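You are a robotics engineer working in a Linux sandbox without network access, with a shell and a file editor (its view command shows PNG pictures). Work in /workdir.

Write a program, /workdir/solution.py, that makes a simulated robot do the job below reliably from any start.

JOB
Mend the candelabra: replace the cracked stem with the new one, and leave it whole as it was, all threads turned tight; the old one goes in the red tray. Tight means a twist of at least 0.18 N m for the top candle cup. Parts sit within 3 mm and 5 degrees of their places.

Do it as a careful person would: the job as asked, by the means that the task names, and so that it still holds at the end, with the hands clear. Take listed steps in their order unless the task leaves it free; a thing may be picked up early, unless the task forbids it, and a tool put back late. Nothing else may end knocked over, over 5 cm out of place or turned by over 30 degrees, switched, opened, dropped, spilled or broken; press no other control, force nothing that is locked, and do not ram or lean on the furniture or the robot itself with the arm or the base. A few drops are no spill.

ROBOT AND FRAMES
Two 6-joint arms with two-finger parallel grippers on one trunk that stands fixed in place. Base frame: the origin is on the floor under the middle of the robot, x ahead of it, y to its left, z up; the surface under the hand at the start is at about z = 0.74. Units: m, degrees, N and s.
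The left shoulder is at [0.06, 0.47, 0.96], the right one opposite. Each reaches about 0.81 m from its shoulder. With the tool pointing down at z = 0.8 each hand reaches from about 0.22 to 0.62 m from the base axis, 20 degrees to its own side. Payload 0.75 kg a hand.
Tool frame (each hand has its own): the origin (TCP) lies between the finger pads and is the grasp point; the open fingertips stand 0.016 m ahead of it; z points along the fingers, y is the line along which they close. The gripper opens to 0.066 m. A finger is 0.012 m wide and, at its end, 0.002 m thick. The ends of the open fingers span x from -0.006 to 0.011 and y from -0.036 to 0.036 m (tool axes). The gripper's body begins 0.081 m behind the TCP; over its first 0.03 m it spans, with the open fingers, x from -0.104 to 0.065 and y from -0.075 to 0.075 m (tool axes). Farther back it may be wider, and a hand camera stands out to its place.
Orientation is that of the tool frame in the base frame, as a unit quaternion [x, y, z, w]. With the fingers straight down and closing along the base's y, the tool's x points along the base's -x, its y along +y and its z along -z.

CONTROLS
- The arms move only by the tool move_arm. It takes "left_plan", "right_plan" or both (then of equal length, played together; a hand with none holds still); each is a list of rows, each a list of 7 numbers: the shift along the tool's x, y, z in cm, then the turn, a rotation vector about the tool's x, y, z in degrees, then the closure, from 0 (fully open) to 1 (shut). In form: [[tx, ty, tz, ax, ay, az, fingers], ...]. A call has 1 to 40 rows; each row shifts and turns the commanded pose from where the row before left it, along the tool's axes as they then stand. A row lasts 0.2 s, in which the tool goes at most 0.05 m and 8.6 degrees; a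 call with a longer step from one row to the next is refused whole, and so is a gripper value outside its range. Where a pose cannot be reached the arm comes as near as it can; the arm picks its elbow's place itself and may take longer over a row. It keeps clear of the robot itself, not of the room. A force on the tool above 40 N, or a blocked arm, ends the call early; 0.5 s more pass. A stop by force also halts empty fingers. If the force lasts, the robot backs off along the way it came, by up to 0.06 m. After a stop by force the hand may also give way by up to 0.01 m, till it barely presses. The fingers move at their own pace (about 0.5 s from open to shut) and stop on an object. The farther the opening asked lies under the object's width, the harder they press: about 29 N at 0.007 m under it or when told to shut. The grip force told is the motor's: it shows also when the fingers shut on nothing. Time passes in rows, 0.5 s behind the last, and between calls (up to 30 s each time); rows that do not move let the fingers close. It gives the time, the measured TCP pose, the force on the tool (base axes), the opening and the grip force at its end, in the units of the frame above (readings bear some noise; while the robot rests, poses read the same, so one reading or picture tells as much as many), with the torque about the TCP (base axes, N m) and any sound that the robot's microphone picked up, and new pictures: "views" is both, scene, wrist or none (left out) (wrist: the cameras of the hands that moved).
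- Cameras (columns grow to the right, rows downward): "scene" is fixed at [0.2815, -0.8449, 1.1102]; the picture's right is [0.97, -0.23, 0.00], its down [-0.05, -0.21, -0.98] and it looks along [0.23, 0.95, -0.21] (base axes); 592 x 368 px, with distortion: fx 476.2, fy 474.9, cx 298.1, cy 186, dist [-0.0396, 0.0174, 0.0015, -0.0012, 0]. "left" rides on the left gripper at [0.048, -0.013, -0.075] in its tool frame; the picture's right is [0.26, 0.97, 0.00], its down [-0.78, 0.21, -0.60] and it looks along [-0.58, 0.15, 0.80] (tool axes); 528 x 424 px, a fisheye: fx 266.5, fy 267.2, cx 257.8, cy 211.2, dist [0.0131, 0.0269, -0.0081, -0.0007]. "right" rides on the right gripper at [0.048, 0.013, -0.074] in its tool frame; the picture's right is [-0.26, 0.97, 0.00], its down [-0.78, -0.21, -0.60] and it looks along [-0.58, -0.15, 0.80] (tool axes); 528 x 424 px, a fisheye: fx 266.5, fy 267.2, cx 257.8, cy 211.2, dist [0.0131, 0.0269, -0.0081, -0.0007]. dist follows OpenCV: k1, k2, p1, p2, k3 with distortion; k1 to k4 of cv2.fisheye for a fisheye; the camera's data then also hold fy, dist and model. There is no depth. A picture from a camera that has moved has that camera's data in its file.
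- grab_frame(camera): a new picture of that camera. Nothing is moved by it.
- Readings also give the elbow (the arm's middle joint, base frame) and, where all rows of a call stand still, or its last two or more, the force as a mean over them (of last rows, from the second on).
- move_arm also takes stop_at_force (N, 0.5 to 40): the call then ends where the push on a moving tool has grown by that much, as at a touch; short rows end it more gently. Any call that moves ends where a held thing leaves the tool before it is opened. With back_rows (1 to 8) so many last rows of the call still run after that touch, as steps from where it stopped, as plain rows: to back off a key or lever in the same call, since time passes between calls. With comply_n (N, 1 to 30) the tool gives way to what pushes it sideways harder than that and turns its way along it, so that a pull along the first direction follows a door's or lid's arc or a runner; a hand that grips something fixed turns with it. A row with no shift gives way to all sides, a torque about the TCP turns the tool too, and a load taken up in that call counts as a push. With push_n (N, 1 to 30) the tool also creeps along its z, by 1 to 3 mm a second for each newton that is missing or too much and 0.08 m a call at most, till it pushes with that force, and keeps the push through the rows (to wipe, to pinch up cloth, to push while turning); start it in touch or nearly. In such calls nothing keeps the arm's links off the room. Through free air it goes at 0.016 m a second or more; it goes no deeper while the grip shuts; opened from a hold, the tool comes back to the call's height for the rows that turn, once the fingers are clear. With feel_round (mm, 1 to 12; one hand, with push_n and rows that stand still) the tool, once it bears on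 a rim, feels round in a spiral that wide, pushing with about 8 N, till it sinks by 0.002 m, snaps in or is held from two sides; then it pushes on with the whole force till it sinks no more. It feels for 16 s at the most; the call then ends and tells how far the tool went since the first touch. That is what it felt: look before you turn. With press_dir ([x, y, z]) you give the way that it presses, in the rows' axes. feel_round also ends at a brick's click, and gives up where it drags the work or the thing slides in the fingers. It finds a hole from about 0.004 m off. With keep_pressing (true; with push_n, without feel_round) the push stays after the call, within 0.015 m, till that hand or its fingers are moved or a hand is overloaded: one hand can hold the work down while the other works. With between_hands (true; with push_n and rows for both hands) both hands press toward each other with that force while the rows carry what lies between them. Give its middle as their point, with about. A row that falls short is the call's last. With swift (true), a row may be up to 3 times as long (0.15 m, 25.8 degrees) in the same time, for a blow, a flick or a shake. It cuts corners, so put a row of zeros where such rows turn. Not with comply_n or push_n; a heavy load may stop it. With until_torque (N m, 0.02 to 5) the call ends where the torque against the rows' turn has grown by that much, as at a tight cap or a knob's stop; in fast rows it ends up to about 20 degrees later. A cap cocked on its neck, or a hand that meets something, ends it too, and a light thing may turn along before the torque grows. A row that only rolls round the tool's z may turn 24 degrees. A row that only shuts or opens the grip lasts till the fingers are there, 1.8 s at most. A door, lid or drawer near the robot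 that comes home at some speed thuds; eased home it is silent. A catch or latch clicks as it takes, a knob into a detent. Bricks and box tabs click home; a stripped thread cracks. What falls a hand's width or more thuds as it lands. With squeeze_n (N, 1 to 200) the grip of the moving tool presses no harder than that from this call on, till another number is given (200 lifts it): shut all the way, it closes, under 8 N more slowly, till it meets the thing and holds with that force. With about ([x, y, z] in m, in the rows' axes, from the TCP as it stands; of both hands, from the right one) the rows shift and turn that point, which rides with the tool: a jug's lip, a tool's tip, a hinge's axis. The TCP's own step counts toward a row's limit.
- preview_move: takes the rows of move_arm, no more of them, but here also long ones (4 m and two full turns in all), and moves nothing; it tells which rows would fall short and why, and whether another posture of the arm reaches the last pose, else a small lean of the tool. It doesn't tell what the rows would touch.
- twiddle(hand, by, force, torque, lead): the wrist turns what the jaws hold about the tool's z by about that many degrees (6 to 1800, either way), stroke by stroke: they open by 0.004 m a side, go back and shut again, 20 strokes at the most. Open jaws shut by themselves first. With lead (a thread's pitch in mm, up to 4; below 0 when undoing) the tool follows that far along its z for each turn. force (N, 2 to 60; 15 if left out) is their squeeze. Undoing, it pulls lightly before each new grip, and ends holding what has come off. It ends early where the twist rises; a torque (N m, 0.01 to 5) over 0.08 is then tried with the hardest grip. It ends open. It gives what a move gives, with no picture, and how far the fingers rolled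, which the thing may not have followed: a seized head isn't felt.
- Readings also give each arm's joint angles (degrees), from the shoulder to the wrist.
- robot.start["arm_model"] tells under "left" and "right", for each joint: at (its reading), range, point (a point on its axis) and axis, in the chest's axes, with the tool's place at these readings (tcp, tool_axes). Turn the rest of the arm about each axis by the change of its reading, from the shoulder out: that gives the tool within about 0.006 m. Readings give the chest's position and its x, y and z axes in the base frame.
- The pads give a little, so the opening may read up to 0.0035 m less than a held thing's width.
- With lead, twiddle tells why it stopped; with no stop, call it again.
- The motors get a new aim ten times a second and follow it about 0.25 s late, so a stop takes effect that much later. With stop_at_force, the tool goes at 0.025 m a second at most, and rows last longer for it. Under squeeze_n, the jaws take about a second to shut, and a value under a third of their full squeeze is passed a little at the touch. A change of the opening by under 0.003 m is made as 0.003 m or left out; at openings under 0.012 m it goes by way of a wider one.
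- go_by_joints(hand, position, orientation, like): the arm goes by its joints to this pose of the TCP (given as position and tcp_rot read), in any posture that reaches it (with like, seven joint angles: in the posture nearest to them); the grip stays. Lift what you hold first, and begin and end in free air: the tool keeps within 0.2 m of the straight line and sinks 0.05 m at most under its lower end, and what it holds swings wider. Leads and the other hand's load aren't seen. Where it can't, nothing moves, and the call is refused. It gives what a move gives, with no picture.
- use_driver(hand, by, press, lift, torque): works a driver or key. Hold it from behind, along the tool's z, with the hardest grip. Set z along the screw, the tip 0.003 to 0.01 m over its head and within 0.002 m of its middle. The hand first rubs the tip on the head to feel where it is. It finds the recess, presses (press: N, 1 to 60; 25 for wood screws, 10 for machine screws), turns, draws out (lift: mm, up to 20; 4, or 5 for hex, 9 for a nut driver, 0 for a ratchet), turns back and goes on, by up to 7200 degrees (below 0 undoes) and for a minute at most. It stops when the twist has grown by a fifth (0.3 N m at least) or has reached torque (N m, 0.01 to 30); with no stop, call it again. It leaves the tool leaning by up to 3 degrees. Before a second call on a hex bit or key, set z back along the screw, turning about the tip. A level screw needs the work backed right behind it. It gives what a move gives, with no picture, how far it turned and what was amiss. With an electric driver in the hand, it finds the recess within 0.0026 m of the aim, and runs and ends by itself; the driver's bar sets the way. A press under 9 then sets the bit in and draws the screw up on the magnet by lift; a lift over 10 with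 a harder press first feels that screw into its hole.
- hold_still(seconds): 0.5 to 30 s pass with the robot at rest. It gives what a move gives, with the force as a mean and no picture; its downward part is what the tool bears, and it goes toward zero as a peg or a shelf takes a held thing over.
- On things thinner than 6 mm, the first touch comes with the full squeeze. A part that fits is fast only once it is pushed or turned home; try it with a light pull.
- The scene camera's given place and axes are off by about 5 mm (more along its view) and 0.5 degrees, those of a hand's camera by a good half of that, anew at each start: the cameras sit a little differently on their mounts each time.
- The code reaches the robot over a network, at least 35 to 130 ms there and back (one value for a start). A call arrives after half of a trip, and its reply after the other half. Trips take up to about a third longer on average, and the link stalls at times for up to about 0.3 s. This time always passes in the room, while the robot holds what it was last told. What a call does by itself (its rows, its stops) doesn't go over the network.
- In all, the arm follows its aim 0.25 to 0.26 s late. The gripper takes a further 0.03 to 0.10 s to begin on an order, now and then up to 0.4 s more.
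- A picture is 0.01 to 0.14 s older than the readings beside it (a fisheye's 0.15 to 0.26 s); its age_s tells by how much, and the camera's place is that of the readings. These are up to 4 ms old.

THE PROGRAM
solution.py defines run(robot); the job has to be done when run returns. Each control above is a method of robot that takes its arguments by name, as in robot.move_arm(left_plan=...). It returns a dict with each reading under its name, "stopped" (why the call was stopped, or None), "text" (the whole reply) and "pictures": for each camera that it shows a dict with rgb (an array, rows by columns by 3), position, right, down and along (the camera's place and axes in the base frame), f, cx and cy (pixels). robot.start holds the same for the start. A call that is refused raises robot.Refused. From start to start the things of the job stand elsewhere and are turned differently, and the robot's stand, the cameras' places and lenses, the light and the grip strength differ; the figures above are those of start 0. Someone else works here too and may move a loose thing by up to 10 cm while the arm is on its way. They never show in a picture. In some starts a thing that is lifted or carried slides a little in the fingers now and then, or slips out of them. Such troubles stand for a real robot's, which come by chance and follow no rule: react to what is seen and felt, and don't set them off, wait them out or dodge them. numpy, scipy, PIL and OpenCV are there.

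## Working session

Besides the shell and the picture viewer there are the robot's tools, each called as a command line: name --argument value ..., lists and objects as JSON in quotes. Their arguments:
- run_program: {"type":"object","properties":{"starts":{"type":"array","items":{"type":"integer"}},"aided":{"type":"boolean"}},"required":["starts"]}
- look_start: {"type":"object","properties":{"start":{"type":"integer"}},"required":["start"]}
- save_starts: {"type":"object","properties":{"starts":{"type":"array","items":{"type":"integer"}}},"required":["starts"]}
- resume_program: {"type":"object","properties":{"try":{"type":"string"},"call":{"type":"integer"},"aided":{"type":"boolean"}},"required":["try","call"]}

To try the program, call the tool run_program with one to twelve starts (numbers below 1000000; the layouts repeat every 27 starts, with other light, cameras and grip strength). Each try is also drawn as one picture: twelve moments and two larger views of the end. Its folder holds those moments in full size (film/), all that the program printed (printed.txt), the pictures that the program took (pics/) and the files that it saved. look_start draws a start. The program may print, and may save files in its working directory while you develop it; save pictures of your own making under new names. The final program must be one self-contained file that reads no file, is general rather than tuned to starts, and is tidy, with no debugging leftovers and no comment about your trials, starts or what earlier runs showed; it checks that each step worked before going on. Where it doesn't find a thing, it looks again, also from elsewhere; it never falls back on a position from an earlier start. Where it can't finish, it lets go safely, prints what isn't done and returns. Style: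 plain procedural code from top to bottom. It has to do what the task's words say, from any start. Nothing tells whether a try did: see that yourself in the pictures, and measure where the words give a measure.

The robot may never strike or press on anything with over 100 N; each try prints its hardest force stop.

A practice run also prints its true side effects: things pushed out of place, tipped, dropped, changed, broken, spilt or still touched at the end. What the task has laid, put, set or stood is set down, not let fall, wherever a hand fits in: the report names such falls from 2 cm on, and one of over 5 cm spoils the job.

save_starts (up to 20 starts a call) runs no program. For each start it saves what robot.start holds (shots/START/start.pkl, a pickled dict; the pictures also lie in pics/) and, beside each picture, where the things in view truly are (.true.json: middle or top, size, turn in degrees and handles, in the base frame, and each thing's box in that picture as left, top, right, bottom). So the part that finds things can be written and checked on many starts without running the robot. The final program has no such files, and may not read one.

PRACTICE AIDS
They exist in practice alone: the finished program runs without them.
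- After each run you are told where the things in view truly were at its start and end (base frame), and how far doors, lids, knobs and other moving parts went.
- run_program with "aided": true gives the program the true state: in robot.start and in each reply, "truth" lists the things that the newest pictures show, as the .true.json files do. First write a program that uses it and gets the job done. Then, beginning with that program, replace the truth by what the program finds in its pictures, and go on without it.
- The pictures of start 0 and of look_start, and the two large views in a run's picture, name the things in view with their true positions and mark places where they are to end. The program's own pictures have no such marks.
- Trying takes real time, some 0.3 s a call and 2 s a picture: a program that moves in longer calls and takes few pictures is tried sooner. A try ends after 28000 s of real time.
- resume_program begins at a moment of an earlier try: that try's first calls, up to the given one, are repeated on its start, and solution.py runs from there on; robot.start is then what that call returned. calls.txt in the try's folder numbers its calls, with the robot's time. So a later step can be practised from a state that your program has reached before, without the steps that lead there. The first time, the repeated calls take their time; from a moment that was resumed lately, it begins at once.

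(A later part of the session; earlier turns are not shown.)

```bash
cd /workdir && cat src/c_survey.py
```

```text
# ---------------------------------------------------------------- finding things on the table

CELL = 5 * MM
GRID = np.stack(np.meshgrid(np.arange(0.05, 0.8, CELL), np.arange(-0.5, 0.7, CELL), [TABLE], indexing="ij"), -1)[:, :, 0]
GOOD_FIT, SURE_FIT = 0.5, 0.58


def uncovered(view, blockers):
    """How surely each pixel shows neither the dark fingers nor any of some placed pieces."""
    free = 1 - colour_map(view, "dark")
    for piece in blockers:
        hull = cv2.convexHull(project(view, piece.points).round().astype(np.int32))
        cv2.polylines(cv2.fillConvexPoly(free, hull, 0), [hull], True, 0, 4)
    return free


def colour_votes(views, colour, height, blockers=()):
    """For each view and each cell of the table: how well a colour fits at a height above it, and how surely that is shown."""
    pixels = [project(view, GRID + height * UP) for view in views]
    shown = [in_picture(v, p) * sample(uncovered(v, blockers), p) for v, p in zip(views, pixels)]
    return np.array([sample(colour_map(v, colour), p) for v, p in zip(views, pixels)]), np.array(shown)


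def likely_places(views, shape, blockers, count=5):
    """Places on the table where the colours of the shape's core stand out from their surroundings."""
    core = [piece for piece in shape if np.ptp(piece.points[:, 1]) > 20 * MM > norm(piece.points.mean(axis=0) * FLAT)]
    match = np.zeros(GRID.shape[:2])
    for piece in core:
        fit, shown = colour_votes(views, piece.colour, piece.points[:, 2].mean(), blockers)
        share, size = (fit * shown).sum(axis=0) / (shown.sum(axis=0) + 0.3), np.ptp(piece.points[:, 1]) / CELL
        match += cv2.GaussianBlur(share, (0, 0), 0.25 * size) - cv2.GaussianBlur(share, (0, 0), 0.7 * size)
    places = []
    while len(places) < count and match.max() > 0.04 * len(core):
        places.append(GRID.reshape(-1, 3)[match.argmax()])
        match *= norm(GRID - places[-1]) > 0.03
    return places


def seen_near(views, shape, place, rots, blockers):
    """The pose of a shape near a place, and its mean score, in the views that show most of it there."""
    views = sorted(views, key=lambda view: -len(outline(view, placed(shape, place), blockers, 4).points))[:3]
    fits = [locate(view, shape, place, rots, 22 * MM, 8 * MM, blockers=blockers) for view in views]
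    scores, counts = np.array([(fit.score, fit.count) for fit in fits]).T
    return Record(pos=np.average([fit.pos for fit in fits], axis=0, weights=(scores ** 4 * counts) ** 2 + 1e-12),
                  rot=fits[scores.argmax()].rot, score=scores.sum() / max(np.count_nonzero(counts), 1.4))


def attitudes(part, step):
    """Orientations in which a part may have come to rest, about step degrees apart."""
    if part.shape is ARMS:
        return [rot_z(turn * DEG) @ rot_x(tilt * DEG) for tilt in (0, 90, 180, 270) for turn in range(0, 180, step // 3)]
    return [rot_z(turn) @ rot_x(tilt * DEG) for tilt in range(0, 91 if part.reversible else 181, step)
            for turn in np.linspace(0, 2 * np.pi, int(360 / step * np.sin(tilt * DEG)) + 1, endpoint=False)]


def joint_fit(views, sizes, rot, scores, places):
    """Join what some views show of one thing: the point where the lines of sight cross, and the mean score."""
    weights = sizes * np.square(scores) + 1e-6
    rays = unit(np.array(places) - [view.pos for view in views])
    across = weights[:, None, None] * (np.eye(3) - 0.97 * rays[:, None] * rays[..., None])
    pos = np.linalg.solve(across.sum(axis=0), np.einsum("nij,nj->i", across, places))
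    return Record(pos=pos, rot=rot, places=places, score=sizes @ scores / (sizes.sum() + 10))


def lying_near(views, part, place, blockers):
    """The pose and score of a part that rests any way round near a place, by the views that show most of it."""
    shape = placed(part.shape + part.marks, -part.height * UP)
    sizes = np.array([len(outline(view, placed(part.shape, place), blockers).points) for view in views])
    views, sizes = [views[k] for k in np.argsort(sizes)[-4:]], np.sort(sizes)[-4:]

    def trials(place, span, step):
        fits = [joint_fit(views, sizes, rot, *zip(*[best_shift(view, shape, place + depth_of(shape, rot) * UP, rot, span, 8 * MM, blockers)
                                                    for view in views])) for rot in attitudes(part, step)]
        return sorted(fits, key=lambda fit: -fit.score)

    def polished(trial):
        rot = trial.rot
        for lean, reaches in ((4, (5, 3, 2)), (3, (3, 2, 2)), (0.1, (3, 2, 2))):
            fits = []
            for view, pos in zip(views, trial.places):
                fits.append(refine(view, shape, pos, rot, [4 * MM] * 3 + [lean * DEG] * 3, blockers, reaches))
                rot = fits[-1].rot if fits[-1].score > 0.4 else rot
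        scores = [fit.score * min(1, 1.5 * fit.count / (size + 1)) for fit, size in zip(fits, sizes)]
        return joint_fit(views, sizes, rot, scores, [fit.pos for fit in fits])

    fit = trials(place, 20 * MM, 30)[0]
    if fit.score > 0.3:
        fit = best_fit(map(polished, trials(at_height(fit.pos, place[2]), 8 * MM, 18)[:5]))
    return Record(pos=fit.pos - part.height * fit.rot[:, 2], rot=fit.rot, score=fit.score)


def signed_distance(mask):
    return (distance_transform_edt(mask) - distance_transform_edt(~mask)).astype(np.float32) * CELL


def map_table(job, views):
    """Note each cell's distance from what clutters the table: for things to stand on, and for the hand to pass over."""
    fit, shown = colour_votes(views, "wood", 0, surroundings(job))
    bare = (np.sum(fit * shown > 0.6, axis=0) >= 2) | (job.room > 0) & (np.sum(shown > 0.6, axis=0) < 5)
    bare = cv2.medianBlur((bare | (clearance([(GRID, 0.012)], standing_discs(job)) < 0)).astype(np.uint8), 3) > 0
    passable = bare | (clearance([(GRID, 0.012)], [(job.foot, 0.058), (job.tray.pos, 0.078)]) < 0)
    passable[:np.argmax(bare.mean(axis=1) > 0.5 * bare.mean(axis=1).max()) + 3] = True
    job.room, job.headroom = signed_distance(bare), signed_distance(passable)


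# ---------------------------------------------------------------- the first look round

# Radius from the shoulder, bearing, height and pitch of the hand.
LOOKOUTS = {"right": [(0.44, 66, 1.06, 76), (0.46, 52, 1.02, 46), (0.40, 28, 1.06, 66)],
            "left": [(0.36, -62, 1.06, 72), (0.40, -20, 1.06, 78), (0.36, -5, 1.04, 55), (0.34, -42, 1.02, 48)]}
COLUMN = FOOT + [piece for shape, seat in ((STEM, 28), (COLLAR, 93), (BALL, 131), (PAN, 163), (CUP, 175))
                 for piece in placed(shape, seat * MM * UP)]


def go_to_lookout(arm, radius, angle, height, pitch):
    pos = at_height(arm.shoulder + radius * heading(angle * DEG), height)
    glide(arm, pos, facing(arm, pos, pitch * DEG))


def stand_back(arm):
    rise(arm)
    go_to_lookout(arm, *LOOKOUTS[arm.name][2])


def overview(job):
    """One view of the whole table."""
    rise(job.left)
    go_to_lookout(job.left, 0.27, -42, 1.08, 80)
    return look(job.left)


def look_round(arm, aside=0):
    """Views of the table from the arm's lookouts, moved outward and up by aside."""
    views = []
    for radius, angle, height, pitch in LOOKOUTS[arm.name]:
        go_to_lookout(arm, radius + aside, angle, height + aside, pitch)
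        views.append(look(arm))
    return views


def learn_table_tint(arm, views):
    middle = GRID[50:110, 60:160]
    arm.table_tint = np.median(np.concatenate([sample(tints(view), project(view, middle))[in_picture(view, project(view, middle))]
                                               for view in views]), axis=0)


def close_ups(arm, foot):
    views = []
    for back, height, pitch in ((0.17, 0.93, 25), (0.09, 1.0, 62)):
        radius = min(norm((foot - arm.shoulder) * FLAT) - back, 0.53 + HAND * np.cos(pitch * DEG))
        go_to_lookout(arm, max(radius, 0.27), bearing(foot - arm.shoulder) / DEG, height if radius > 0.27 else 1.04, pitch)
        views.append(look(arm))
    return views


def new_part(name, shape, seat, width, pitch, height, pad, period=0):
    """A part that sits seat mm up the rod and looks the same when turned by its period.

    It is gripped at a pitch, with the tool's point pad at a height on its axis.
    """
    ends = (-1, shape[0].points[:, 2].max() / MM + 0.7)
    bore = [lathed([(4.6, z), (4.6, z + 0.3)], "dark", 16) for z in ends if shape[0].colour != "brass"]
    return Record(name=name, shape=shape, marks=bore, seat=seat * MM, width=width * MM, pitch=pitch * DEG,
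                  height=height * MM, pad=np.array(pad) * MM, period=period * DEG, reversible=len(shape) == 1,
                  pos=None, rot=UPRIGHT, faced=None, mounted=True, astray=False)


def new_job(robot):
    job = Record(left=new_arm(robot, "left"), right=new_arm(robot, "right"), room=0, relay=None, strokes=0, touched=None,
                 tray=Record(name="tray", shape=TRAY, period=90 * DEG, pos=None, rot=UPRIGHT),
                 old=new_part("cracked stem", STEM, 28, 51, 25, 33, (3, 0, 5)),
                 new=new_part("new stem", STEM, 28, 51, 25, 33, (3, 0, 5)),
                 collar=new_part("collar", COLLAR, 93, 35.4, 72, 6, (3, 0, 13)),
                 branches=new_part("arm piece", ARMS, 107, 29.6, 74, 11, (3, 0, 10), 180),
                 ball=new_part("ball", BALL, 131, 39.8, 72, 16, (3, 0, 6)),
                 pan=new_part("drip pan", PAN, 163, 54.5, 72, 6, (3, 0, 13), 30),
                 cup=new_part("candle cup", CUP, 175, 28.5, 72, 18, (1.5, 0, 8)))
    job.parts = [job.old, job.new, job.collar, job.branches, job.ball, job.pan, job.cup]
    job.new.mounted = False
    return job


def search(job, name, finder):
    """The best of the fits that a finder makes in the latest views; if none is sure, look round from elsewhere."""
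    for aside, enough in ((0.04, SURE_FIT), (-0.02, GOOD_FIT), (None, GOOD_FIT)):
        fits = finder(job.views)
        if any(fit.score > enough for fit in fits):
            return best_fit(fits)
        if aside is not None:
            job.views = job.views + look_round(job.left, aside) + look_round(job.right, aside)
    raise GiveUp("the %s is nowhere to be seen" % name)


def find_standing(job, name, shape, rots=(UPRIGHT,), blockers=()):
    """The pose of a thing that stands upright on the table."""
    fit = search(job, name, lambda views: [seen_near(views, shape, place, rots, blockers)
                                           for place in likely_places(views, shape, blockers)])
    return at_height(fit.pos, TABLE), rot_z(bearing(fit.rot[:, 0]))


def find_tray(job, blockers):
    rots = [rot_z(angle * DEG) for angle in range(0, 90, 5)]
    job.tray.pos, job.tray.rot = find_standing(job, job.tray.name, TRAY, rots, blockers)


def note_pose(job, part, fit):
    """Note from a fit whether a part sits on the rod, stands on the table or has toppled, and where."""
    upright = (abs(fit.rot[2, 2]) if part.reversible else fit.rot[2, 2]) > np.cos(14 * DEG)
    middle = fit.pos + part.height * fit.rot[:, 2]
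    part.mounted = norm((middle - job.foot) * FLAT) < 8 * MM and (upright or part is not job.cup)
    part.pos, part.rot = fit.pos, fit.rot
    if upright or part.mounted:
        part.pos, part.rot = middle - part.height * UP, rot_z(bearing(fit.rot[:, 0]))


def find_part(job, part, blockers, *places):
    """Find a part however it lies, on the table or at one of some other places."""
    note_pose(job, part, search(job, part.name, lambda views: [
        lying_near(views, part, place, blockers) for place in [*places, *likely_places(views, part.shape, blockers)]]))


def survey(job):
    """Calibrate both arms and find the candelabra, the new stem, the tray and the free table."""
    arms, views = [job.left, job.right], []
    for arm in reversed(arms):
        own = [look(arm)] + look_round(arm)
        learn_table_tint(arm, own)
        calibrate_mount(arm, own)
        views += own
    calibrate_joints(arms, views)
    job.views = views
    job.foot = find_standing(job, "candelabra", COLUMN)[0]
    views += close_ups(job.right, job.foot)
    stand_back(job.right)
    views += close_ups(job.left, job.foot)
    for span in (25 * MM, 10 * MM):
        sightings = [(view, COLUMN, locate(view, COLUMN, job.foot, span=span, rise=span / 2, lean=2 * DEG)) for view in views]
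        share, job.foot = calibrate_joints(arms, views, [s for s in sightings if s[2].score > GOOD_FIT])
    if share < 0.5:
        raise Setback("the arms' readings cannot be matched with their pictures")
    yaws = [rot_z(angle * DEG) for angle in range(0, 180, 3)]
    hub = job.foot + job.branches.seat * UP
    job.branches.rot = max(yaws, key=lambda rot: sum(score_at(view, ARMS, hub, rot) for view in views[-4:]))
    job.views = views
    find_tray(job, placed(stack(job), job.foot))
    find_part(job, job.new, surroundings(job, job.new))
    map_table(job, views)


# ---------------------------------------------------------------- choosing where to set parts down

# The hand seen from above, as discs: distance outward from the TCP, and radius.
STEEP_HAND = [(-0.08, 0.055), (-0.02, 0.085), (0.06, 0.045)]
LOW_HAND = [(-0.07, 0.08), (-0.12, 0.08), (-0.2, 0.055)]
SLANTED, STEEP, PLUMB = 45 * DEG, 72 * DEG, 90 * DEG

# The hand as balls: middle in the tool frame, and radius, in mm. A finger's y counts from its inner face.
BODY_BALLS = [(0, y, -97, 22) for y in (-55, -25, 25, 55)] + [(42, 0, -92, 25), (-45, 0, -100, 24), (-82, 0, -100, 24),
                                                              (0, 0, -135, 42), (0, 0, -170, 42), (0, 0, -205, 42)]
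FINGER_BALLS = [(3, 0, 13, 3.5), (2, 0, 0, 9), (1, 2, -18, 14), (0, 5, -36, 19), (2, 10, -56, 27)]
DECK_EDGE, DECK_TOP = 0.19, 0.835  # the arms stand on a deck that is higher than the table
CLUTTER_TOP = TABLE + 0.1


def hand_balls(arm, pos, rot, gap):
    """Balls round the hand and forearm at a TCP pose, with a margin that grows away from the fingertips."""
    fingers = [(x, side * (y + gap / 2 / MM), z, radius) for x, y, z, radius in FINGER_BALLS for side in (1, -1)]
    balls = np.array(BODY_BALLS + fingers) * MM
    elbow, wrist = chain(arm, joints_for(arm, pos, rot))[2][2:4]
    forearm = [(*(wrist + share * (elbow - wrist)), 0.045) for share in (0.15, 0.3, 0.45)]
    return np.vstack([np.column_stack([pos + balls[:, :3] @ rot.T, balls[:, 3] + np.clip(-0.1 * balls[:, 2], MM, 10 * MM)]), forearm])


def crowding(job, balls, part):
    """For each set of balls: how deep it gets into the table, the deck, the clutter and all things but a part."""
    balls = np.array(balls)
    points, x, z = balls[..., :3], balls[..., 0], balls[..., 2]
    leeway = np.min([z - TABLE, np.maximum(x - DECK_EDGE, z - DECK_TOP),
                     np.maximum(clearance_on(job.headroom, [(points, 0)]), z - CLUTTER_TOP)], axis=0)
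    for piece in surroundings(job, part) + placed(TRAY, job.tray.pos, job.tray.rot):
        near = np.all((points > piece.points.min(axis=0) - 0.06) & (points < piece.points.max(axis=0) + 0.06), axis=-1)
        leeway[near] = np.minimum(leeway[near], (points[near] @ piece.planes[:, :3].T + piece.planes[:, 3]).max(axis=1))
    return norm(np.maximum(balls[..., 3] - leeway, 0))


def hand_discs(arm, pos, hand):
    return [(pos + along * unit((pos - arm.shoulder) * FLAT), radius) for along, radius in hand]


def part_discs(part, pos, lengthwise):
    if part.shape is ARMS:
        return [(pos + along * lengthwise, 0.022) for along in (-0.076, -0.038, 0, 0.038, 0.076)]
    return [(pos, part.width / 2)]


def clearance(discs, others):
    return np.min([norm((a - b) * FLAT) - r - s for a, r in discs for b, s in others], axis=0)


def clearance_on(room, discs):
    return np.min([sample(room, ((pos - GRID[0, 0]) / CELL)[..., 1::-1]) - radius for pos, radius in discs], axis=0)


def best_place(job, margins):
    """The cell whose smallest margin is the widest; among ample ones, one near the candelabra."""
    margin = np.min(margins, axis=0)
    if margin.max() < -0.015:
        raise GiveUp("there is no room on the table")
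    return GRID.reshape(-1, 3)[(np.minimum(margin, 0.025) - 0.02 * norm(GRID - job.foot)).argmax()]


def loose_parts(job):
    return [part for part in job.parts if not part.mounted]


def middle_of(part):
    return part.pos + part.height * part.rot[:, 2]


def toppled(part):
    return part.rot[2, 2] < 0.999


def discarded(job):
    return not job.old.mounted and norm((middle_of(job.old) - job.tray.pos) * FLAT) < 55 * MM


def next_stem(job):
    """The stem whose turn it is, if any."""
    return job.old if not discarded(job) else job.new if not job.new.mounted else None


def standing_discs(job, without=None):
    return [disc for part in loose_parts(job) if part is not without for disc in part_discs(part, middle_of(part), part.rot[:, 0])]


def tall_discs(job, part=None):
    """What the hand must keep clear of while it handles a part on the table."""
    tall = [(job.foot, 0.015)] + [(middle_of(stem), 0.015) for stem in loose_parts(job) if stem.shape is STEM and stem is not part]
    if part and part.seat > job.branches.seat:
        tall += part_discs(job.branches, job.foot, job.branches.rot[:, 0] if job.branches.mounted else heading(job.branches.faced))
    return tall


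def at_relay(job, stem):
    return job.relay is not None and not (stem.mounted or toppled(stem)) and norm((stem.pos - job.relay) * FLAT) < 20 * MM


def plan_relay(job, stem):
    """Choose the place where the left hand can take a stem from the side, and the right hand the cracked one."""
    left, right = job.left, job.right
    radius, hands = norm((GRID - left.shoulder) * FLAT), hand_discs(left, GRID, LOW_HAND)
    off_deck = hand_discs(left, GRID, [(-0.175, 0)])[0][0][..., 0] - DECK_EDGE - 0.05
    margins = [off_deck, radius - 0.38, 0.64 - radius, job.room - 0.06, clearance_on(job.headroom, hands),
               clearance(hands, [(job.tray.pos, 0.07)])]
    if stem is job.old:
        hands += hand_discs(right, GRID, LOW_HAND[:2])
        margins.append(0.71 - norm((GRID - right.shoulder) * FLAT))
    movable = np.maximum(clearance(hands + [(GRID, 0.055)], standing_discs(job, stem)), -0.012)
    job.relay = best_place(job, margins + [movable, clearance(hands + hand_discs(left, GRID, STEEP_HAND), tall_discs(job, stem))])


def stem_lanes(job):
    """Discs that have to stay free for the stems and for the hands that hold them low over the table."""
    if not next_stem(job):
        return []
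    lanes = hand_discs(job.left, job.relay, LOW_HAND + [(0, 0.05)]) + hand_discs(job.left, job.foot, LOW_HAND[:2])
    return lanes + hand_discs(job.right, job.relay, [(-0.08, 0.06)]) * (not discarded(job))


def awkward(job, part):
    """Whether a loose part has toppled, is in the way, or cannot be gripped there as it has to be."""
    if (part is job.old and discarded(job)) or (part is next_stem(job) and at_relay(job, part)):
        return False
    discs = part_discs(part, part.pos, part.rot[:, 0])
    if toppled(part) or clearance(discs, stem_lanes(job) + [(job.foot, 0.058)]) < -0.012:
        return True
    if part.shape is STEM:
        return part is next_stem(job)
    arm, outward = job.left, bearing(part.pos - job.left.shoulder)
    askew = part.shape is ARMS and abs(wrapped(outward - bearing(part.rot[:, 0]), np.pi)) > 12 * DEG
    hemmed_in = clearance(hand_discs(arm, part.pos, STEEP_HAND), tall_discs(job, part)) < -0.012
    rot = facing(arm, part.pos, STEEP - 4 * DEG)
    pos = at_height(part.pos, TABLE + part.height) - rot @ part.pad
    return askew or hemmed_in or not in_reach(arm, pos, rot) or crowding(job, [hand_balls(arm, pos, rot, OPENING)], part)[0] > 12 * MM


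def plan_places(job):
    """Choose a place on the table for each part that still has to come off the rod or stands awkwardly."""
    left, stem, standing = job.left, next_stem(job), standing_discs(job)
    radius, outward = norm((GRID - left.shoulder) * FLAT), unit((GRID - left.shoulder) * FLAT)
    if stem and not at_relay(job, stem):
        plan_relay(job, stem)
    for part in loose_parts(job):
        part.place, part.astray = at_height(part.pos, TABLE), awkward(job, part)
    for part in (job.branches, job.new, job.old, job.collar, job.cup, job.ball, job.pan):
        if part is stem:
            part.place = job.relay
        elif part.astray or (part.mounted and job.old.mounted):
            discs = part_discs(part, GRID, outward)
            part.place = best_place(job, [radius - 0.25, 0.63 - radius, GRID[..., 0] - DECK_EDGE - 0.085, job.room - 0.045,
                                          clearance_on(job.room, discs) - 0.01, job.headroom - 0.06,
                                          clearance(discs, stem_lanes(job) + [(job.foot, 0.058)]),
                                          clearance(discs + [(GRID, 0.045)], standing),
                                          clearance(hand_discs(left, GRID, STEEP_HAND), tall_discs(job, part))])
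            standing += part_discs(part, part.place, unit((part.place - left.shoulder) * FLAT))


# ---------------------------------------------------------------- keeping track

def stack(job, without=None):
    """The shape of the foot with the parts that are on its rod now."""
    return FOOT + ROD + [piece for part in job.parts if part.mounted and part is not without
                         for piece in placed(part.shape, part.seat * UP, part.rot)]


def turns(part, twist):
    """Turns about a part's own axis, up to twist either way, that make it look different."""
    count = int(min(twist, part.period / 2) / (5 * DEG) + 0.01)
    return [rot_z(5 * DEG * k) for k in range(-count, count + 1)]


def surroundings(job, *without):
    """The placed shapes of the candelabra and of the loose parts, but for some."""
    parts = [part for part in job.parts if all(part is not other for other in without)]
    return placed(FOOT + ROD, job.foot) + [piece for part in parts for piece in placed(
        part.shape, job.foot + part.seat * UP if part.mounted else part.pos, part.rot)]


def out_of_place(job, view, thing):
    """Whether a view shows the place of a thing on the table without it."""
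    shape, blockers = placed(thing.shape, thing.pos, thing.rot), surroundings(job, thing)
    framed = all(in_picture(view, project(view, piece.points)).all() for piece in shape)
    shown = len(outline(view, shape, blockers, 1).points)
    if not framed or shown < max(45, 0.7 * len(outline(Record(**dict(vars(view), fingers=[])), shape, (), 1).points)):
        return False
    return locate(view, thing.shape, thing.pos, [thing.rot], 12 * MM, 6 * MM, blockers=blockers).score < GOOD_FIT


def find_foot(job, doubtful):
    shape = [piece for piece in stack(job, doubtful) if piece.colour != "steel"]
    fit = seen_near(job.views, shape, job.foot, [UPRIGHT], ())
    job.foot = fit.pos if fit.score > GOOD_FIT else find_standing(job, "candelabra", shape)[0]


def still_there(job, thing):
    """Whether the latest views show a loose thing near its place; if so, note where."""
    fit = seen_near(job.views, thing.shape, thing.pos, [thing.rot], surroundings(job, thing))
    if fit.score > SURE_FIT:
        thing.pos = at_height(fit.pos, thing.pos[2])
    return fit.score > SURE_FIT


def take_stock(job, doubtful=None):
    """Check from above that all things are where they are believed to be; if not, find them and plan anew."""
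    view = overview(job)
    things = [thing for thing in [job.tray] + loose_parts(job) if thing is not doubtful]
    if doubtful or any(out_of_place(job, view, thing) for thing in things):
        job.views = [view] + look_round(job.left) + look_round(job.right)
        find_foot(job, doubtful)
        job.views += close_ups(job.left, job.foot)
        missing = [thing for thing in things if not still_there(job, thing)] + [doubtful] * bool(doubtful)
        for index, thing in enumerate(missing):
            others = surroundings(job, *missing[index:])
            if thing is job.tray:
                find_tray(job, others)
            else:
                find_part(job, thing, others, job.foot + thing.seat * UP if thing is doubtful else at_height(thing.pos, TABLE))
        map_table(job, job.views)
        plan_places(job)
```

```bash
cd /workdir && cat src/d_handle.py
```

```text
# ---------------------------------------------------------------- picking up and setting down

STAND_OFF = 60 * MM
OFF_ROD = ROD_HEIGHT + 15 * MM


def tool_axes(arm):
    return chain(arm, arm.posture)[1]


def rise(arm, height=TRAVEL_HEIGHT):
    if arm.pos[2] < height - 10 * MM:
        glide(arm, *pose_for(arm, at_height(arm.pos, height), tool_axes(arm)))


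def travel(arm, pos, rot):
    """Go up, over everything on the table, and down to a pose."""
    if norm((pos - arm.pos) * FLAT) > 30 * MM:
        rise(arm)
        glide(arm, *pose_for(arm, at_height(pos, max(pos[2], TRAVEL_HEIGHT)), rot))
        if pos[2] > TRAVEL_HEIGHT - 12 * MM:
            return
    glide(arm, pos, rot, step=0.02)


def sight(job, view, part, span, twist):
    """Locate a part that stands on the table or sits on the rod, and note where it is."""
    pos, rots, enough = part.pos, [part.rot @ turn for turn in turns(part, twist)], GOOD_FIT
    if part.mounted:
        pos = job.foot + part.seat * UP
    if part.mounted and part is job.cup:  # the pan under it has the clearer outline
        if not sight(job, view, job.pan, span, 15 * DEG):
            return False
        pos, span, enough = job.pan.pos + (part.seat - job.pan.seat + 4 * MM) * UP, 3 * MM, 0.4
    fit = locate(view, part.shape, pos, rots, span, 6 * MM, 1 * DEG, surroundings(job, part))
    if fit.score < enough:
        return False
    part.pos = fit.pos
    if part.period:
        part.rot = rot_z(bearing(fit.rot[:, 0]))
    if part.mounted and part is not job.cup:
        job.foot = at_height(part.pos, np.clip(part.pos[2] - part.seat, TABLE - 4 * MM, TABLE + 4 * MM))
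    return True


def grip_pose(arm, part, pitch, back=0.0):
    """The TCP pose for gripping a part where it is, or some way back along the fingers."""
    askew = bearing(part.pos - arm.shoulder) - bearing(part.rot[:, 0])
    roll = wrapped(askew, np.pi) if part.shape is ARMS else np.clip(wrapped(askew), -2.7, 2.7) * part.astray
    place = part.pos + part.height * UP
    return pose_for(arm, place, facing(arm, place, pitch, roll), part.pad + back * UP)


def reach_for(job, arm, part, pitch):
    """Bring the open fingers round a part."""
    if part.mounted:
        part.pos = job.foot + part.seat * UP
    arm.closure = 0.0
    travel(arm, *grip_pose(arm, part, pitch, STAND_OFF))
    if not sight(job, look(arm), part, 14 * MM, 45 * DEG):
        raise Setback("the %s is not where it was" % part.name)
    glide(arm, *grip_pose(arm, part, pitch, 0.6 * STAND_OFF), step=0.01)
    glide(arm, *grip_pose(arm, part, pitch, 1 * MM), step=0.008)
    centre_on(job, arm, part, 1.5 * MM)


def centre_on(job, arm, part, height_within):
    if not sight(job, look(arm), part, 7 * MM, 5 * DEG):
        raise Setback("the %s is not between the fingers" % part.name)
    settle(arm, part.pos + part.height * UP - arm.rot @ part.pad, 1.2 * MM, height_within, tries=3)


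def close_on(arm, part, squeeze=200):
    if part.faced is None:
        part.faced = bearing(part.rot[:, 0])
    set_gap(arm, 0, squeeze)
    if abs(arm.gap - part.width) > 5 * MM:
        raise Setback("the fingers did not close on the %s" % part.name)
    arm.held = part
    part.hold = Record(pos=(part.pos - arm.pos) @ arm.rot * (1, 0, 1), rot=arm.rot.T @ part.rot)


def held_pose(arm):
    return arm.pos + arm.rot @ arm.held.hold.pos, arm.rot @ arm.held.hold.rot


def check_hold(job, arm, view):
    """Measure how the held part sits in the fingers, even if it has slid or tilted. Returns whether it was made out."""
    part, (pos, rot), others = arm.held, held_pose(arm), surroundings(job, arm.held)
    rots = [rot @ turn for turn in turns(part, 10 * DEG)]
    fit = locate(view, part.shape, pos, rots, 5 * MM, 5 * MM, 0.05 * DEG, others)
    if fit.score < 0.65:
        slid = locate(view, part.shape, pos - 12 * MM * UP, rots, 9 * MM, 16 * MM, 0.05 * DEG, others)
        fit = slid if slid.score > fit.score + 0.05 else fit
    if fit.score < 0.65:
        middle = fit.pos + part.height * rot[:, 2]
        rots = [turned(angle * DEG * arm.rot[:, 1]) @ rot for angle in range(-30, 31, 6)]
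        tilted = best_fit(locate(view, part.shape, middle - part.height * rot[:, 2], [rot], 6 * MM, 6 * MM, 3 * DEG, others)
                          for rot in rots)
        fit = tilted if tilted.score > fit.score + 0.1 else fit
    if fit.score >= GOOD_FIT:
        part.hold = Record(pos=(fit.pos - view.tcp) @ view.tool, rot=view.tool.T @ fit.rot)
    return fit.score >= GOOD_FIT


def carry_pose(arm, pos):
    """The TCP pose that has the held part upright at pos."""
    hold = arm.held.hold
    return pose_for(arm, pos, facing(arm, pos, np.arctan2(-hold.rot[2, 2], -hold.rot[0, 2])), hold.pos)


def open_on(arm):
    """Open the fingers round the held part, and note where it is left."""
    part, (pos, rot) = arm.held, held_pose(arm)
    part.pos, part.rot = part.pos if part.mounted else at_height(pos, TABLE), rot_z(bearing(rot[:, 0]))
    arm.held = None
    set_gap(arm, part.width + 16 * MM)


def let_go(arm):
    open_on(arm)
    glide(arm, *pose_for(arm, arm.pos - 45 * MM * arm.rot[:, 2], tool_axes(arm)), step=0.012)


def lift(arm, height):
    """Raise the held part slowly until its bottom is at a height above the table."""
    arm.held.mounted = False
    glide(arm, *pose_for(arm, at_height(held_pose(arm)[0], TABLE + height), tool_axes(arm), arm.held.hold.pos), step=0.006)


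def take(job, arm, part, pitch):
    reach_for(job, arm, part, pitch)
    close_on(arm, part)
    lift(arm, OFF_ROD if part.mounted else 30 * MM)


def set_down(job, arm, place):
    """Stand the held part at a place."""
    travel(arm, *carry_pose(arm, place + 70 * MM * UP))
    check_hold(job, arm, look(arm))
    lower_to(arm, place, 0.015)
    let_go(arm)


def lower_to(arm, place, step):
    glide(arm, *carry_pose(arm, place + 10 * MM * UP), step=step)
    glide(arm, *carry_pose(arm, place - 2 * MM * UP), step=0.003, learn=False)


def swivel(arm, angle, sink=0.0):
    """Turn the held part about its own upright axis."""
    middle, path = held_pose(arm)[0], [posture_now(arm)]
    for share in np.linspace(0, 1, int(abs(angle) / (6 * DEG)) + 2)[1:]:
        turn = rot_z(share * angle)
        path.append(joints_near(arm, middle + turn @ (arm.pos - middle) - share * sink * UP, turn @ arm.rot, path[-1]))
    follow(arm, path, learn=False)


def turn_on_rod(job, part, direction):
    """With the open fingers round a part, turn it on the rod until it faces in a direction."""
    close_on(job.left, part)
    swivel(job.left, wrapped(direction - bearing(part.rot[:, 0]), part.period))
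    open_on(job.left)


# ---------------------------------------------------------------- putting a part on the rod

def rod_tip(job, view, blockers):
    """Where a view shows the tip of the rod."""
    fit = locate(view, stack(job), job.foot, span=14 * MM, rise=6 * MM, lean=1 * DEG, blockers=blockers)
    if fit.score < GOOD_FIT:
        raise Setback("the candelabra is not where it was")
    return fit.pos + ROD_HEIGHT * fit.rot[:, 2]


def watch(job):
    """Bring the right hand's camera level with the tip of the rod."""
    arm = job.right
    way = (job.foot - arm.shoulder) * FLAT
    go_to_lookout(arm, min(norm(way) - 0.135, 0.75), bearing(way) / DEG, 0.935, 25)


def watched_offset(job):
    """From the held part's hole to the rod's tip, as the right camera sees it; and the direction across its view."""
    left, view = job.left, look(job.right)
    fingers, (pos, rot) = fingers_at(left.pos, left.rot, left.gap), held_pose(left)
    tip = rod_tip(job, view, fingers + placed(left.held.shape, pos, rot))
    shift = tip - job.foot - ROD_HEIGHT * UP
    fit = locate(view, left.held.shape, pos + shift, [rot], 8 * MM, 6 * MM, 1 * DEG, placed(fingers, shift))
    return tip - fit.pos, unit(np.cross(UP, tip - view.pos))


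def onto_rod(job, depth):
    """Bring the hole of the held part over the tip of the rod and at least depth far down on it."""
    arm = job.left
    hover = 13 * MM if arm.held.shape is STEM else 40 * MM
    travel(arm, *carry_pose(arm, job.foot + (ROD_HEIGHT + hover) * UP))
    view = look(arm)
    if not check_hold(job, arm, view):
        raise Setback("the %s does not sit right in the fingers" % arm.held.name)
    tip = rod_tip(job, view, placed(arm.held.shape, *held_pose(arm)))
    own_across = unit(np.cross(UP, tip - view.pos))
    job.foot = tip - ROD_HEIGHT * UP
    watch(job)
    glide(arm, *carry_pose(arm, tip + 8 * MM * UP), step=0.01)
    for attempt in range(6):
        (offset, across), hole = watched_offset(job), held_pose(arm)[0]
        if attempt and offset[2] > depth:
            job.foot = tip - ROD_HEIGHT * UP
            return stand_back(job.right)
        tip = hole + np.linalg.solve([own_across, across, UP], [own_across @ (tip - hole), across @ offset, offset[2]])
        if attempt:
            nudge(arm, 5 * MM * UP)
        settle(arm, tip + 3 * MM * UP - arm.rot @ arm.held.hold.pos, 0.6 * MM)
        nudge(arm, tip - (depth + 3.5 * MM) * UP - held_pose(arm)[0], learn=False)
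    raise Setback("the %s does not go on the rod" % arm.held.name)


def slide_on(job):
    """Thread the held part on the rod and leave it on its seat."""
    arm, part = job.left, job.left.held
    onto_rod(job, 3 * MM)
    part.pos = seat = job.foot + part.seat * UP
    lower_to(arm, seat, 0.006)
    part.mounted = True
    let_go(arm)
    if not sight(job, look(arm), part, 12 * MM, 10 * DEG) or abs(part.pos[2] - seat[2]) > 8 * MM:
        raise Setback("the %s is not on its seat" % part.name)


# ---------------------------------------------------------------- the thread

STROKE = 315 * DEG
PRESS = 13
# Twists in N m as the wrist reads them; about a quarter of that is its own friction.
SNUG, FIRM, TIGHT = 0.13, 0.27, 0.34


def roll_to(arm, angle, **options):
    """Turn the wrist alone."""
    turn = np.eye(6)[5] * (angle - arm.posture[5])
    count = int(abs(turn[5]) / (23 * DEG)) + 1
    arm.posture = arm.posture + turn
    return send(arm, [arm.aim + turn * (k + 1) / count for k in range(count)], **options)


def grip_cup(job, roll, squeeze=200):
    roll_to(job.left, roll)
    centre_on(job, job.left, job.cup, 3.5 * MM)
    close_on(job.left, job.cup, squeeze)


def stroke(job, way, count, **options):
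    """Turn the cup through one stroke of the wrist.

    The grip is so light that the candelabra is not rocked, and gets firmer once count strokes should have done.
    """
    grip_cup(job, -way * STROKE / 2, 5 if count < 8 else 8)
    return roll_to(job.left, way * STROKE / 2, **options)


def wrench(job, way, enough):
    """Turn the cup a little with the hardest grip, pressing the foot on the table. Returns the twists on the way."""
    arm = job.left
    grip_cup(job, -way * 28 * DEG)
    pressing = np.outer([0.4, 0.8, 1], give(arm, -PRESS))
    send(arm, arm.aim + pressing)
    twists = [0.0]
    for angle in range(-24, 33, 4):
        roll_to(arm, way * angle * DEG)
        twists.append(-way * arm.torque @ arm.rot[:, 2])
        if np.mean(twists[-2:]) > enough:
            break
    roll_to(arm, arm.posture[5] - way * twists[-1] / STIFFNESS[5])
    send(arm, arm.aim - pressing)
    open_on(arm)
    return np.convolve(twists, [0.5, 0.5], "valid")


def comes_up(arm):
    """Try with a light pull whether the held cup is off its thread."""
    start, height = posture_now(arm), arm.pos[2]
    path = np.linspace(start, start + give(arm, 7), 4)
    follow(arm, path, learn=False)
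    if arm.pos[2] > height + 2.5 * MM:
        return True
    follow(arm, path[::-1], learn=False)
    return False


def loosen(job, cup):
    """Undo the cup as far as its thread surely still holds it."""
    reach_for(job, job.left, cup, PLUMB)
    if not job.strokes and not any(wrench(job, -1, np.inf)[-1] < SNUG for _ in range(3)):
        raise Setback("the candle cup does not come loose")
    while job.strokes < 6:
        job.strokes += 1
        stroke(job, -1, job.strokes)
        open_on(job.left)
    roll_to(job.left, 0)


def unscrew(job):
    """Turn the loosened cup until it comes off, and lift it."""
    arm = job.left
    reach_for(job, arm, job.cup, PLUMB)
    for _ in range(5):
        job.strokes += 1
        stroke(job, -1, job.strokes)
        set_gap(arm, 0)
        if comes_up(arm):
            lift(arm, OFF_ROD + 10 * MM)
            return roll_to(arm, 0)
        open_on(arm)
    raise Setback("the candle cup does not come off")


def start_thread(job):
    """Put the held cup on the rod and turn it until the thread has taken it."""
    arm = job.left
    for _ in range(3):
        onto_rod(job, 1.2 * MM)
        swivel(arm, -55 * DEG, 1 * MM)
        if not comes_up(arm):
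            job.cup.mounted = True
            return let_go(arm)
    raise Setback("the thread does not take the candle cup")


def screw_home(job):
    """Run the cup down its thread and turn it tight."""
    arm, cup = job.left, job.cup
    reach_for(job, arm, cup, PLUMB)
    twist = 0.0
    for count in range(1, 15):
        if twist < SNUG:
            seated = stroke(job, 1, count, until_torque=0.07)
            open_on(arm)
            if not seated and count < 8:
                continue
        before, twist = twist, wrench(job, 1, TIGHT).max()
        if twist > TIGHT or min(before, twist) > FIRM:
            print("The candle cup is tight: the wrist read %.2f N m." % twist)
            return
    raise Setback("the candle cup does not get tight")
```

```bash
cd /workdir && cat src/e_job.py; cat dev/wrap.py; cat dev/build.sh; cat dev/ed.py
```

```text
# ---------------------------------------------------------------- the job

def clear_the_way(job):
    """Move each part that stands awkwardly to a better place."""
    for part in loose_parts(job):
        if part.astray:
            if part.shape is not ARMS:
                part.rot = rot_z(bearing(part.pos - job.foot))  # turns the slim side of the hand toward the rod
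            take(job, job.left, part, PLUMB)
            set_down(job, job.left, part.place)
            plan_places(job)


def prepare(job, part):
    survey(job)
    plan_places(job)


def put_aside(job, part):
    arm = job.left
    take_stock(job)
    if not part.mounted:
        return
    if part is job.branches:
        reach_for(job, arm, part, PLUMB)
        turn_on_rod(job, part, bearing(job.foot - arm.shoulder))
    if part is job.cup:
        unscrew(job)
    else:
        take(job, arm, part, part.pitch)
    set_down(job, arm, part.place)


def to_relay(job, stem):
    """Stand a stem where both hands can take it from the side."""
    stem.place = job.relay
    if not at_relay(job, stem):
        take(job, job.left, stem, stem.pitch if stem.mounted else STEEP)
        set_down(job, job.left, stem.place)


def discard(job, stem):
    arm = job.right
    take_stock(job)
    if job.parts[0] is not stem:
        return
    clear_the_way(job)
    if stem.mounted or norm((stem.pos - arm.shoulder) * FLAT) > 0.6:
        to_relay(job, stem)
    stand_back(job.left)
    take(job, arm, stem, SLANTED if at_relay(job, stem) else STEEP)
    floor = job.tray.pos + 4 * MM * UP
    travel(arm, *carry_pose(arm, floor + 70 * MM * UP))
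    held = placed(STEM, *held_pose(arm))
    if locate(look(arm), TRAY, job.tray.pos, [job.tray.rot], 12 * MM, 6 * MM, blockers=held).score < 0.7:
        raise Setback("the tray is not where it was")
    set_down(job, arm, floor)
    if not sight(job, look(arm), stem, 12 * MM, 0):
        raise Setback("the %s is not in the tray" % stem.name)
    job.parts = job.parts[1:]
    stand_back(arm)


def turn_back(job, part):
    """Turn a part that is not round back to how it faced at first."""
    def askew():
        return abs(wrapped(part.faced - bearing(part.rot[:, 0]), part.period)) > 2 * DEG
    if askew():
        reach_for(job, job.left, part, PLUMB)
    for _ in range(3):
        if askew():
            turn_on_rod(job, part, part.faced)
            centre_on(job, job.left, part, 3 * MM)


def mount(job, part):
    if part is job.new:
        take_stock(job)
    if not part.mounted:
        clear_the_way(job)
        if part is job.new:
            to_relay(job, part)
        take(job, job.left, part, part.pitch)
        if part is job.cup:
            start_thread(job)
        else:
            slide_on(job)
    if part.period:
        turn_back(job, part)


def tighten(job, cup):
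    mount(job, cup)
    screw_home(job)


def inspect(job, part):
    """Look with the right hand's camera whether every part is on its seat."""
    views = [overview(job)] + close_ups(job.right, job.foot)
    stand_back(job.right)
    whole = [locate(view, stack(job), job.foot, span=14 * MM, rise=6 * MM, lean=1 * DEG) for view in views]
    for part in job.parts:
        scores = [locate(view, part.shape, fit.pos + part.seat * fit.rot[:, 2], [fit.rot @ part.rot], 2 * MM, 2 * MM,
                         blockers=placed(stack(job, part), fit.pos, fit.rot)).score for view, fit in zip(views, whole)]
        if max(scores) < GOOD_FIT:
            raise GiveUp("the %s is not seen on its seat" % part.name)


def free_hands(job):
    """Put down what is held, open the fingers and take both hands away."""
    for arm in sorted((job.right, job.left), key=lambda arm: bool(arm.held)):
        if arm.held and not arm.held.mounted:
            lift(arm, OFF_ROD)
            set_down(job, arm, arm.held.place)
        arm.held = None
        set_gap(arm, OPENING)
        stand_back(arm)


def persist(job, step, part):
    """Do a step; after a setback, free the hands, find out how things stand, and try again."""
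    for attempt in range(5):
        try:
            if attempt:
                free_hands(job)
            if attempt and job.relay is not None:
                take_stock(job, part)
            return step(job, part)
        except Setback as setback:
            print("Setback: %s." % setback)
    raise GiveUp("there were too many setbacks")


def run(robot):
    job = new_job(robot)
    above_stem = [job.collar, job.branches, job.ball, job.pan, job.cup]
    steps = [("find the %s", prepare, job.new), ("loosen the %s", loosen, job.cup)]
    steps += [("take off the %s", put_aside, part) for part in reversed(above_stem)]
    steps += [("put the %s in the tray", discard, job.old)]
    steps += [("put on the %s", mount, part) for part in [job.new] + above_stem]
    steps += [("tighten the %s", tighten, job.cup), ("check all parts up to the %s", inspect, job.cup)]
    try:
        while steps:
            persist(job, *steps[0][1:])
            steps.pop(0)
        print("The candelabra is mended.")
    except (GiveUp, robot.Refused) as trouble:
        print("Stopped: %s. Not done: %s." % (trouble, ", ".join(words % part.name for words, _, part in steps)))
        for _ in range(3):
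            try:
                return free_hands(job)
            except (GiveUp, Setback, robot.Refused) as trouble:
                print("While letting go: %s." % trouble)


# ======== dev wrapper: logging and replay
import sys as _sys, pickle as _pk, time as _time, traceback as _tb
class _Stop(BaseException): pass
class _Robot:
    def __init__(self, robot, replay=None, upto=0):
        self._r = robot; self.log = []; self.n = 0; self.truth = {}; self.upto = upto
        self.old = _pk.load(open('/workdir/runs/%s/log.pkl' % replay, 'rb')) if replay else None
        self.start = self.old[0][2] if replay else _pk.load(open('/workdir/runs/%s/log.pkl' % SNAP[0], 'rb'))[0][2] if SNAP else dict(robot.start)
        self.log.append(('start', {}, self.start)); self.last = self.start
        self.Refused = robot.Refused if robot else type('Refused', (Exception,), {})
    def __getattr__(self, name):
        def call(**kw):
            if self.n < self.upto and self.n + 1 < len(self.old):
                nm, k, r = self.old[self.n + 1]
                if nm != name or [a for a in k if 'plan' in a] != [a for a in kw if 'plan' in a] or k.get('camera') != kw.get('camera'):
                    print('REPLAY MISMATCH at', self.n + 1, nm, name); raise _Stop()
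            elif self._r is None: raise _Stop()
            else: r = dict(getattr(self._r, name)(**kw))
            self.n += 1; self.log.append((name, kw, r))
            if 'time_s' in r: self.last = r
            if r.get('truth') and name == 'grab_frame':
                ch = []
                for t in r['truth']:
                    o = self.truth.get(t['name']); self.truth[t['name']] = t
                    if o and 'centre' in t and 'yaw' in t and (o['centre'], o['yaw'], o.get('tilt')) != (t['centre'], t['yaw'], t.get('tilt')): ch.append('%s %d %d %d y%d t%d' % (t['name'].replace('new stem', 'new').split()[-1], *np.round(np.array(t['centre'])*1000), t['yaw'], t.get('tilt') or 0))
                if ch: say('TRUTH', '; '.join(ch))
            extra = [l for l in r['text'].split('\n') if 'out of reach' in l or not l.startswith(('left', 'right', 'time_s', 'chest', 'taken'))]
            if r.get('stopped') or extra: say('!!', r.get('stopped'), extra)
            return r
        return call
def say(*a):
    print('[%d %.0fs]' % (_R.n, _R.last['time_s']), *a)
def mm(v): return (np.asarray(v)*1000).round(1)
def dg(v): return (np.asarray(v)/DEG).round(2)
def _hook(name, fn):
    if name not in globals(): return
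    orig = globals()[name]
    def f(*a, **k):
        r = orig(*a, **k); fn(r, *a, **k); return r
    globals()[name] = f
_FITS = []
def _on_refine(r, v, shape, pos, rot, slack, blockers=(), *a, **k):
    _FITS.append((_R.n, [(v.picture['rgb'], outline(v, placed(shape, r.pos, r.rot), blockers).pixels)]))
    say('  fit#%d' % (len(_FITS)-1), v.arm.name[0], '%s%d' % (shape[0].colour, len(shape)), mm(r.pos), 'tilt', dg(r.rot[:2, 2]).round(1), 'yaw %.0f sc %.2f sup %.2f n %d' % (bearing(r.rot[:, 0])/DEG, r.score, r.support, r.count))
_hook('refine', _on_refine)
_hook('follow', lambda r, arm, path, *a, **k: say('    mv', arm.name[0], len(path)-1, mm(arm.pos), 'err', mm(arm.pos-chain(arm, path[-1])[0]), 'q', dg(arm.q[3:]).round(0), 'F', arm.force.round(1), 'gap', mm(arm.gap)))
_hook('set_gap', lambda r, arm, gap, *a, **k: say('    gap', arm.name[0], mm(gap), '->', mm(arm.gap), mm(arm.pos)))
_hook('calibrate_joints', lambda r, arms, views, *a: say('calib', r, [dg(a.offset) for a in arms]))
def _on_send(r, arm, aims, **k):
    e = _R.log[-1][2]
    if 'aim' in e: arm.aim = e['aim']
    else: e['aim'] = arm.aim.copy()
_hook('send', _on_send)
_hook('roll_to', lambda r, arm, *a, **k: say('    roll', dg(arm.q[5]), 'lag', dg(arm.aim[5]-arm.q[5]), mm(arm.pos), 'F', arm.force.round(1), 'Tr %.2f' % -(arm.torque @ arm.rot[:, 2]), 'gap', mm(arm.gap)))
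_hook('watched_offset', lambda r, job: say('OFFSET', job.left.held.name, mm(r[0]), 'across %.1f' % mm(r[0] @ r[1]), 'own', mm(job.foot + ROD_HEIGHT * UP - held_pose(job.left)[0])))
_hook('comes_up', lambda r, arm: say('COMES', r))
_hook('wrench', lambda r, *a: say('WRENCH', r.round(2)))
_hook('out_of_place', lambda r, j, v, t: r and say('MISSING', t.name))
_hook('plan_places', lambda r, job: say('PLAN foot', mm(job.foot)[:2], 'relay', mm(job.relay)[:2], [(p.name[:4], int(p.astray), mm(p.place)[:2].astype(int).tolist()) for p in job.parts if hasattr(p, 'place')]))
_hook('best_place', lambda r, job, m: say('  margin %d' % mm(np.min(m, axis=0).max())))
_hook('check_hold', lambda r, job, arm, v: say('  HOLD', mm(arm.held.hold.pos), 'pitch %.1f side %.1f' % (np.arctan2(-arm.held.hold.rot[2, 2], -arm.held.hold.rot[0, 2])/DEG, arm.held.hold.rot[1, 2]/DEG)))
_SNAPS = {}; _K = [0]; _persist = persist; _BASE = [0]
def persist(job, step, *a):
    k = _K[0]; _K[0] += 1
    if SNAP and k < SNAP[1]: return
    if SNAP and k == SNAP[1]:
        _BASE[0], old = _pk.load(open('/workdir/runs/%s/snaps.pkl' % SNAP[0], 'rb'))[k]; old = _pk.loads(old)
        for name, v in vars(old).items():
            if name in ('left', 'right'): v.robot = _R; vars(getattr(job, name)).update(vars(v))
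            elif hasattr(v, 'mounted'): vars(getattr(job, name)).update({x: y for x, y in vars(v).items() if x in ('pos', 'rot', 'mounted', 'place', 'astray') or not hasattr(getattr(job, name), x)})
            elif name != 'parts': setattr(job, {'yaw': 'spread'}.get(name, name), v)
        job.parts = job.parts[-len(old.parts):]
    job.left.robot = job.right.robot = None; _SNAPS[k] = (_BASE[0] + _R.n, _pk.dumps(job)); job.left.robot = job.right.robot = _R
    say('STEP', k, 'call', _SNAPS[k][0], step.__name__, [getattr(x, 'name', '') for x in a])
    if k == UNTIL: raise _Stop()
    return _persist(job, step, *a)
_run = run
def run(robot, replay=()):
    global _R
    np.set_printoptions(suppress=True, precision=3, linewidth=220)
    _R = _Robot(robot, *replay); t0 = _time.time(); out = _sys.stdout
    if robot: _sys.stdout = open('out.txt', 'w', buffering=1)
    try: _run(_R)
    except _Stop: pass
    except Exception: out.write(_tb.format_exc()[-500:])
    finally:
        _sys.stdout = out
        if robot:
            _pk.dump(_R.log, open('log.pkl', 'wb')); _pk.dump(_SNAPS, open('snaps.pkl', 'wb')); open('snap.txt', 'w').write(' '.join(map(str, SNAP)))
            idx = {id(p['rgb']): (i, c) for i, e in enumerate(_R.log) for c, p in e[2].get('pictures', {}).items()}
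            _pk.dump([(n, [(idx.get(id(im), im), px) for im, px in vs]) for n, vs in _FITS], open('fits.pkl', 'wb'))
            print(''.join([l for l in open('out.txt') if not l.startswith('[')][-3:])[-400:], 'real %.0f s cpu %.0f' % (_time.time()-t0, _time.process_time()))
#!/bin/bash
# usage: [X=extra.py] [UNTIL=step] build.sh [snap_run step]   (prints the call number to resume from)
cd /workdir
cat src/*.py $X > solution.py
if [ -n "$1" ]; then R=$(basename runs/$1*); echo "SNAP = ('$R', $2)" >> solution.py; python3 -c "import pickle;print('$R', pickle.load(open('runs/$R/snaps.pkl','rb'))[$2][0])"; else echo "SNAP = ()" >> solution.py; fi
echo "UNTIL = ${UNTIL:-None}" >> solution.py
cat dev/wrap.py >> solution.py
python3 -m py_compile solution.py
def sub(p, a, b):
    s=open(p).read(); assert s.count(a)==1,(p,a,s.count(a)); open(p,'w').write(s.replace(a,b))
def between(p, a, b, new):
    s=open(p).read(); i=s.index(a); j=s.index(b,i) if b else len(s); open(p,'w').write(s[:i]+new+s[j:])
A,B,C,D,J=['/workdir/src/%s.py'%n for n in ('a_arm','b_vision','c_survey','d_handle','e_job')]
```

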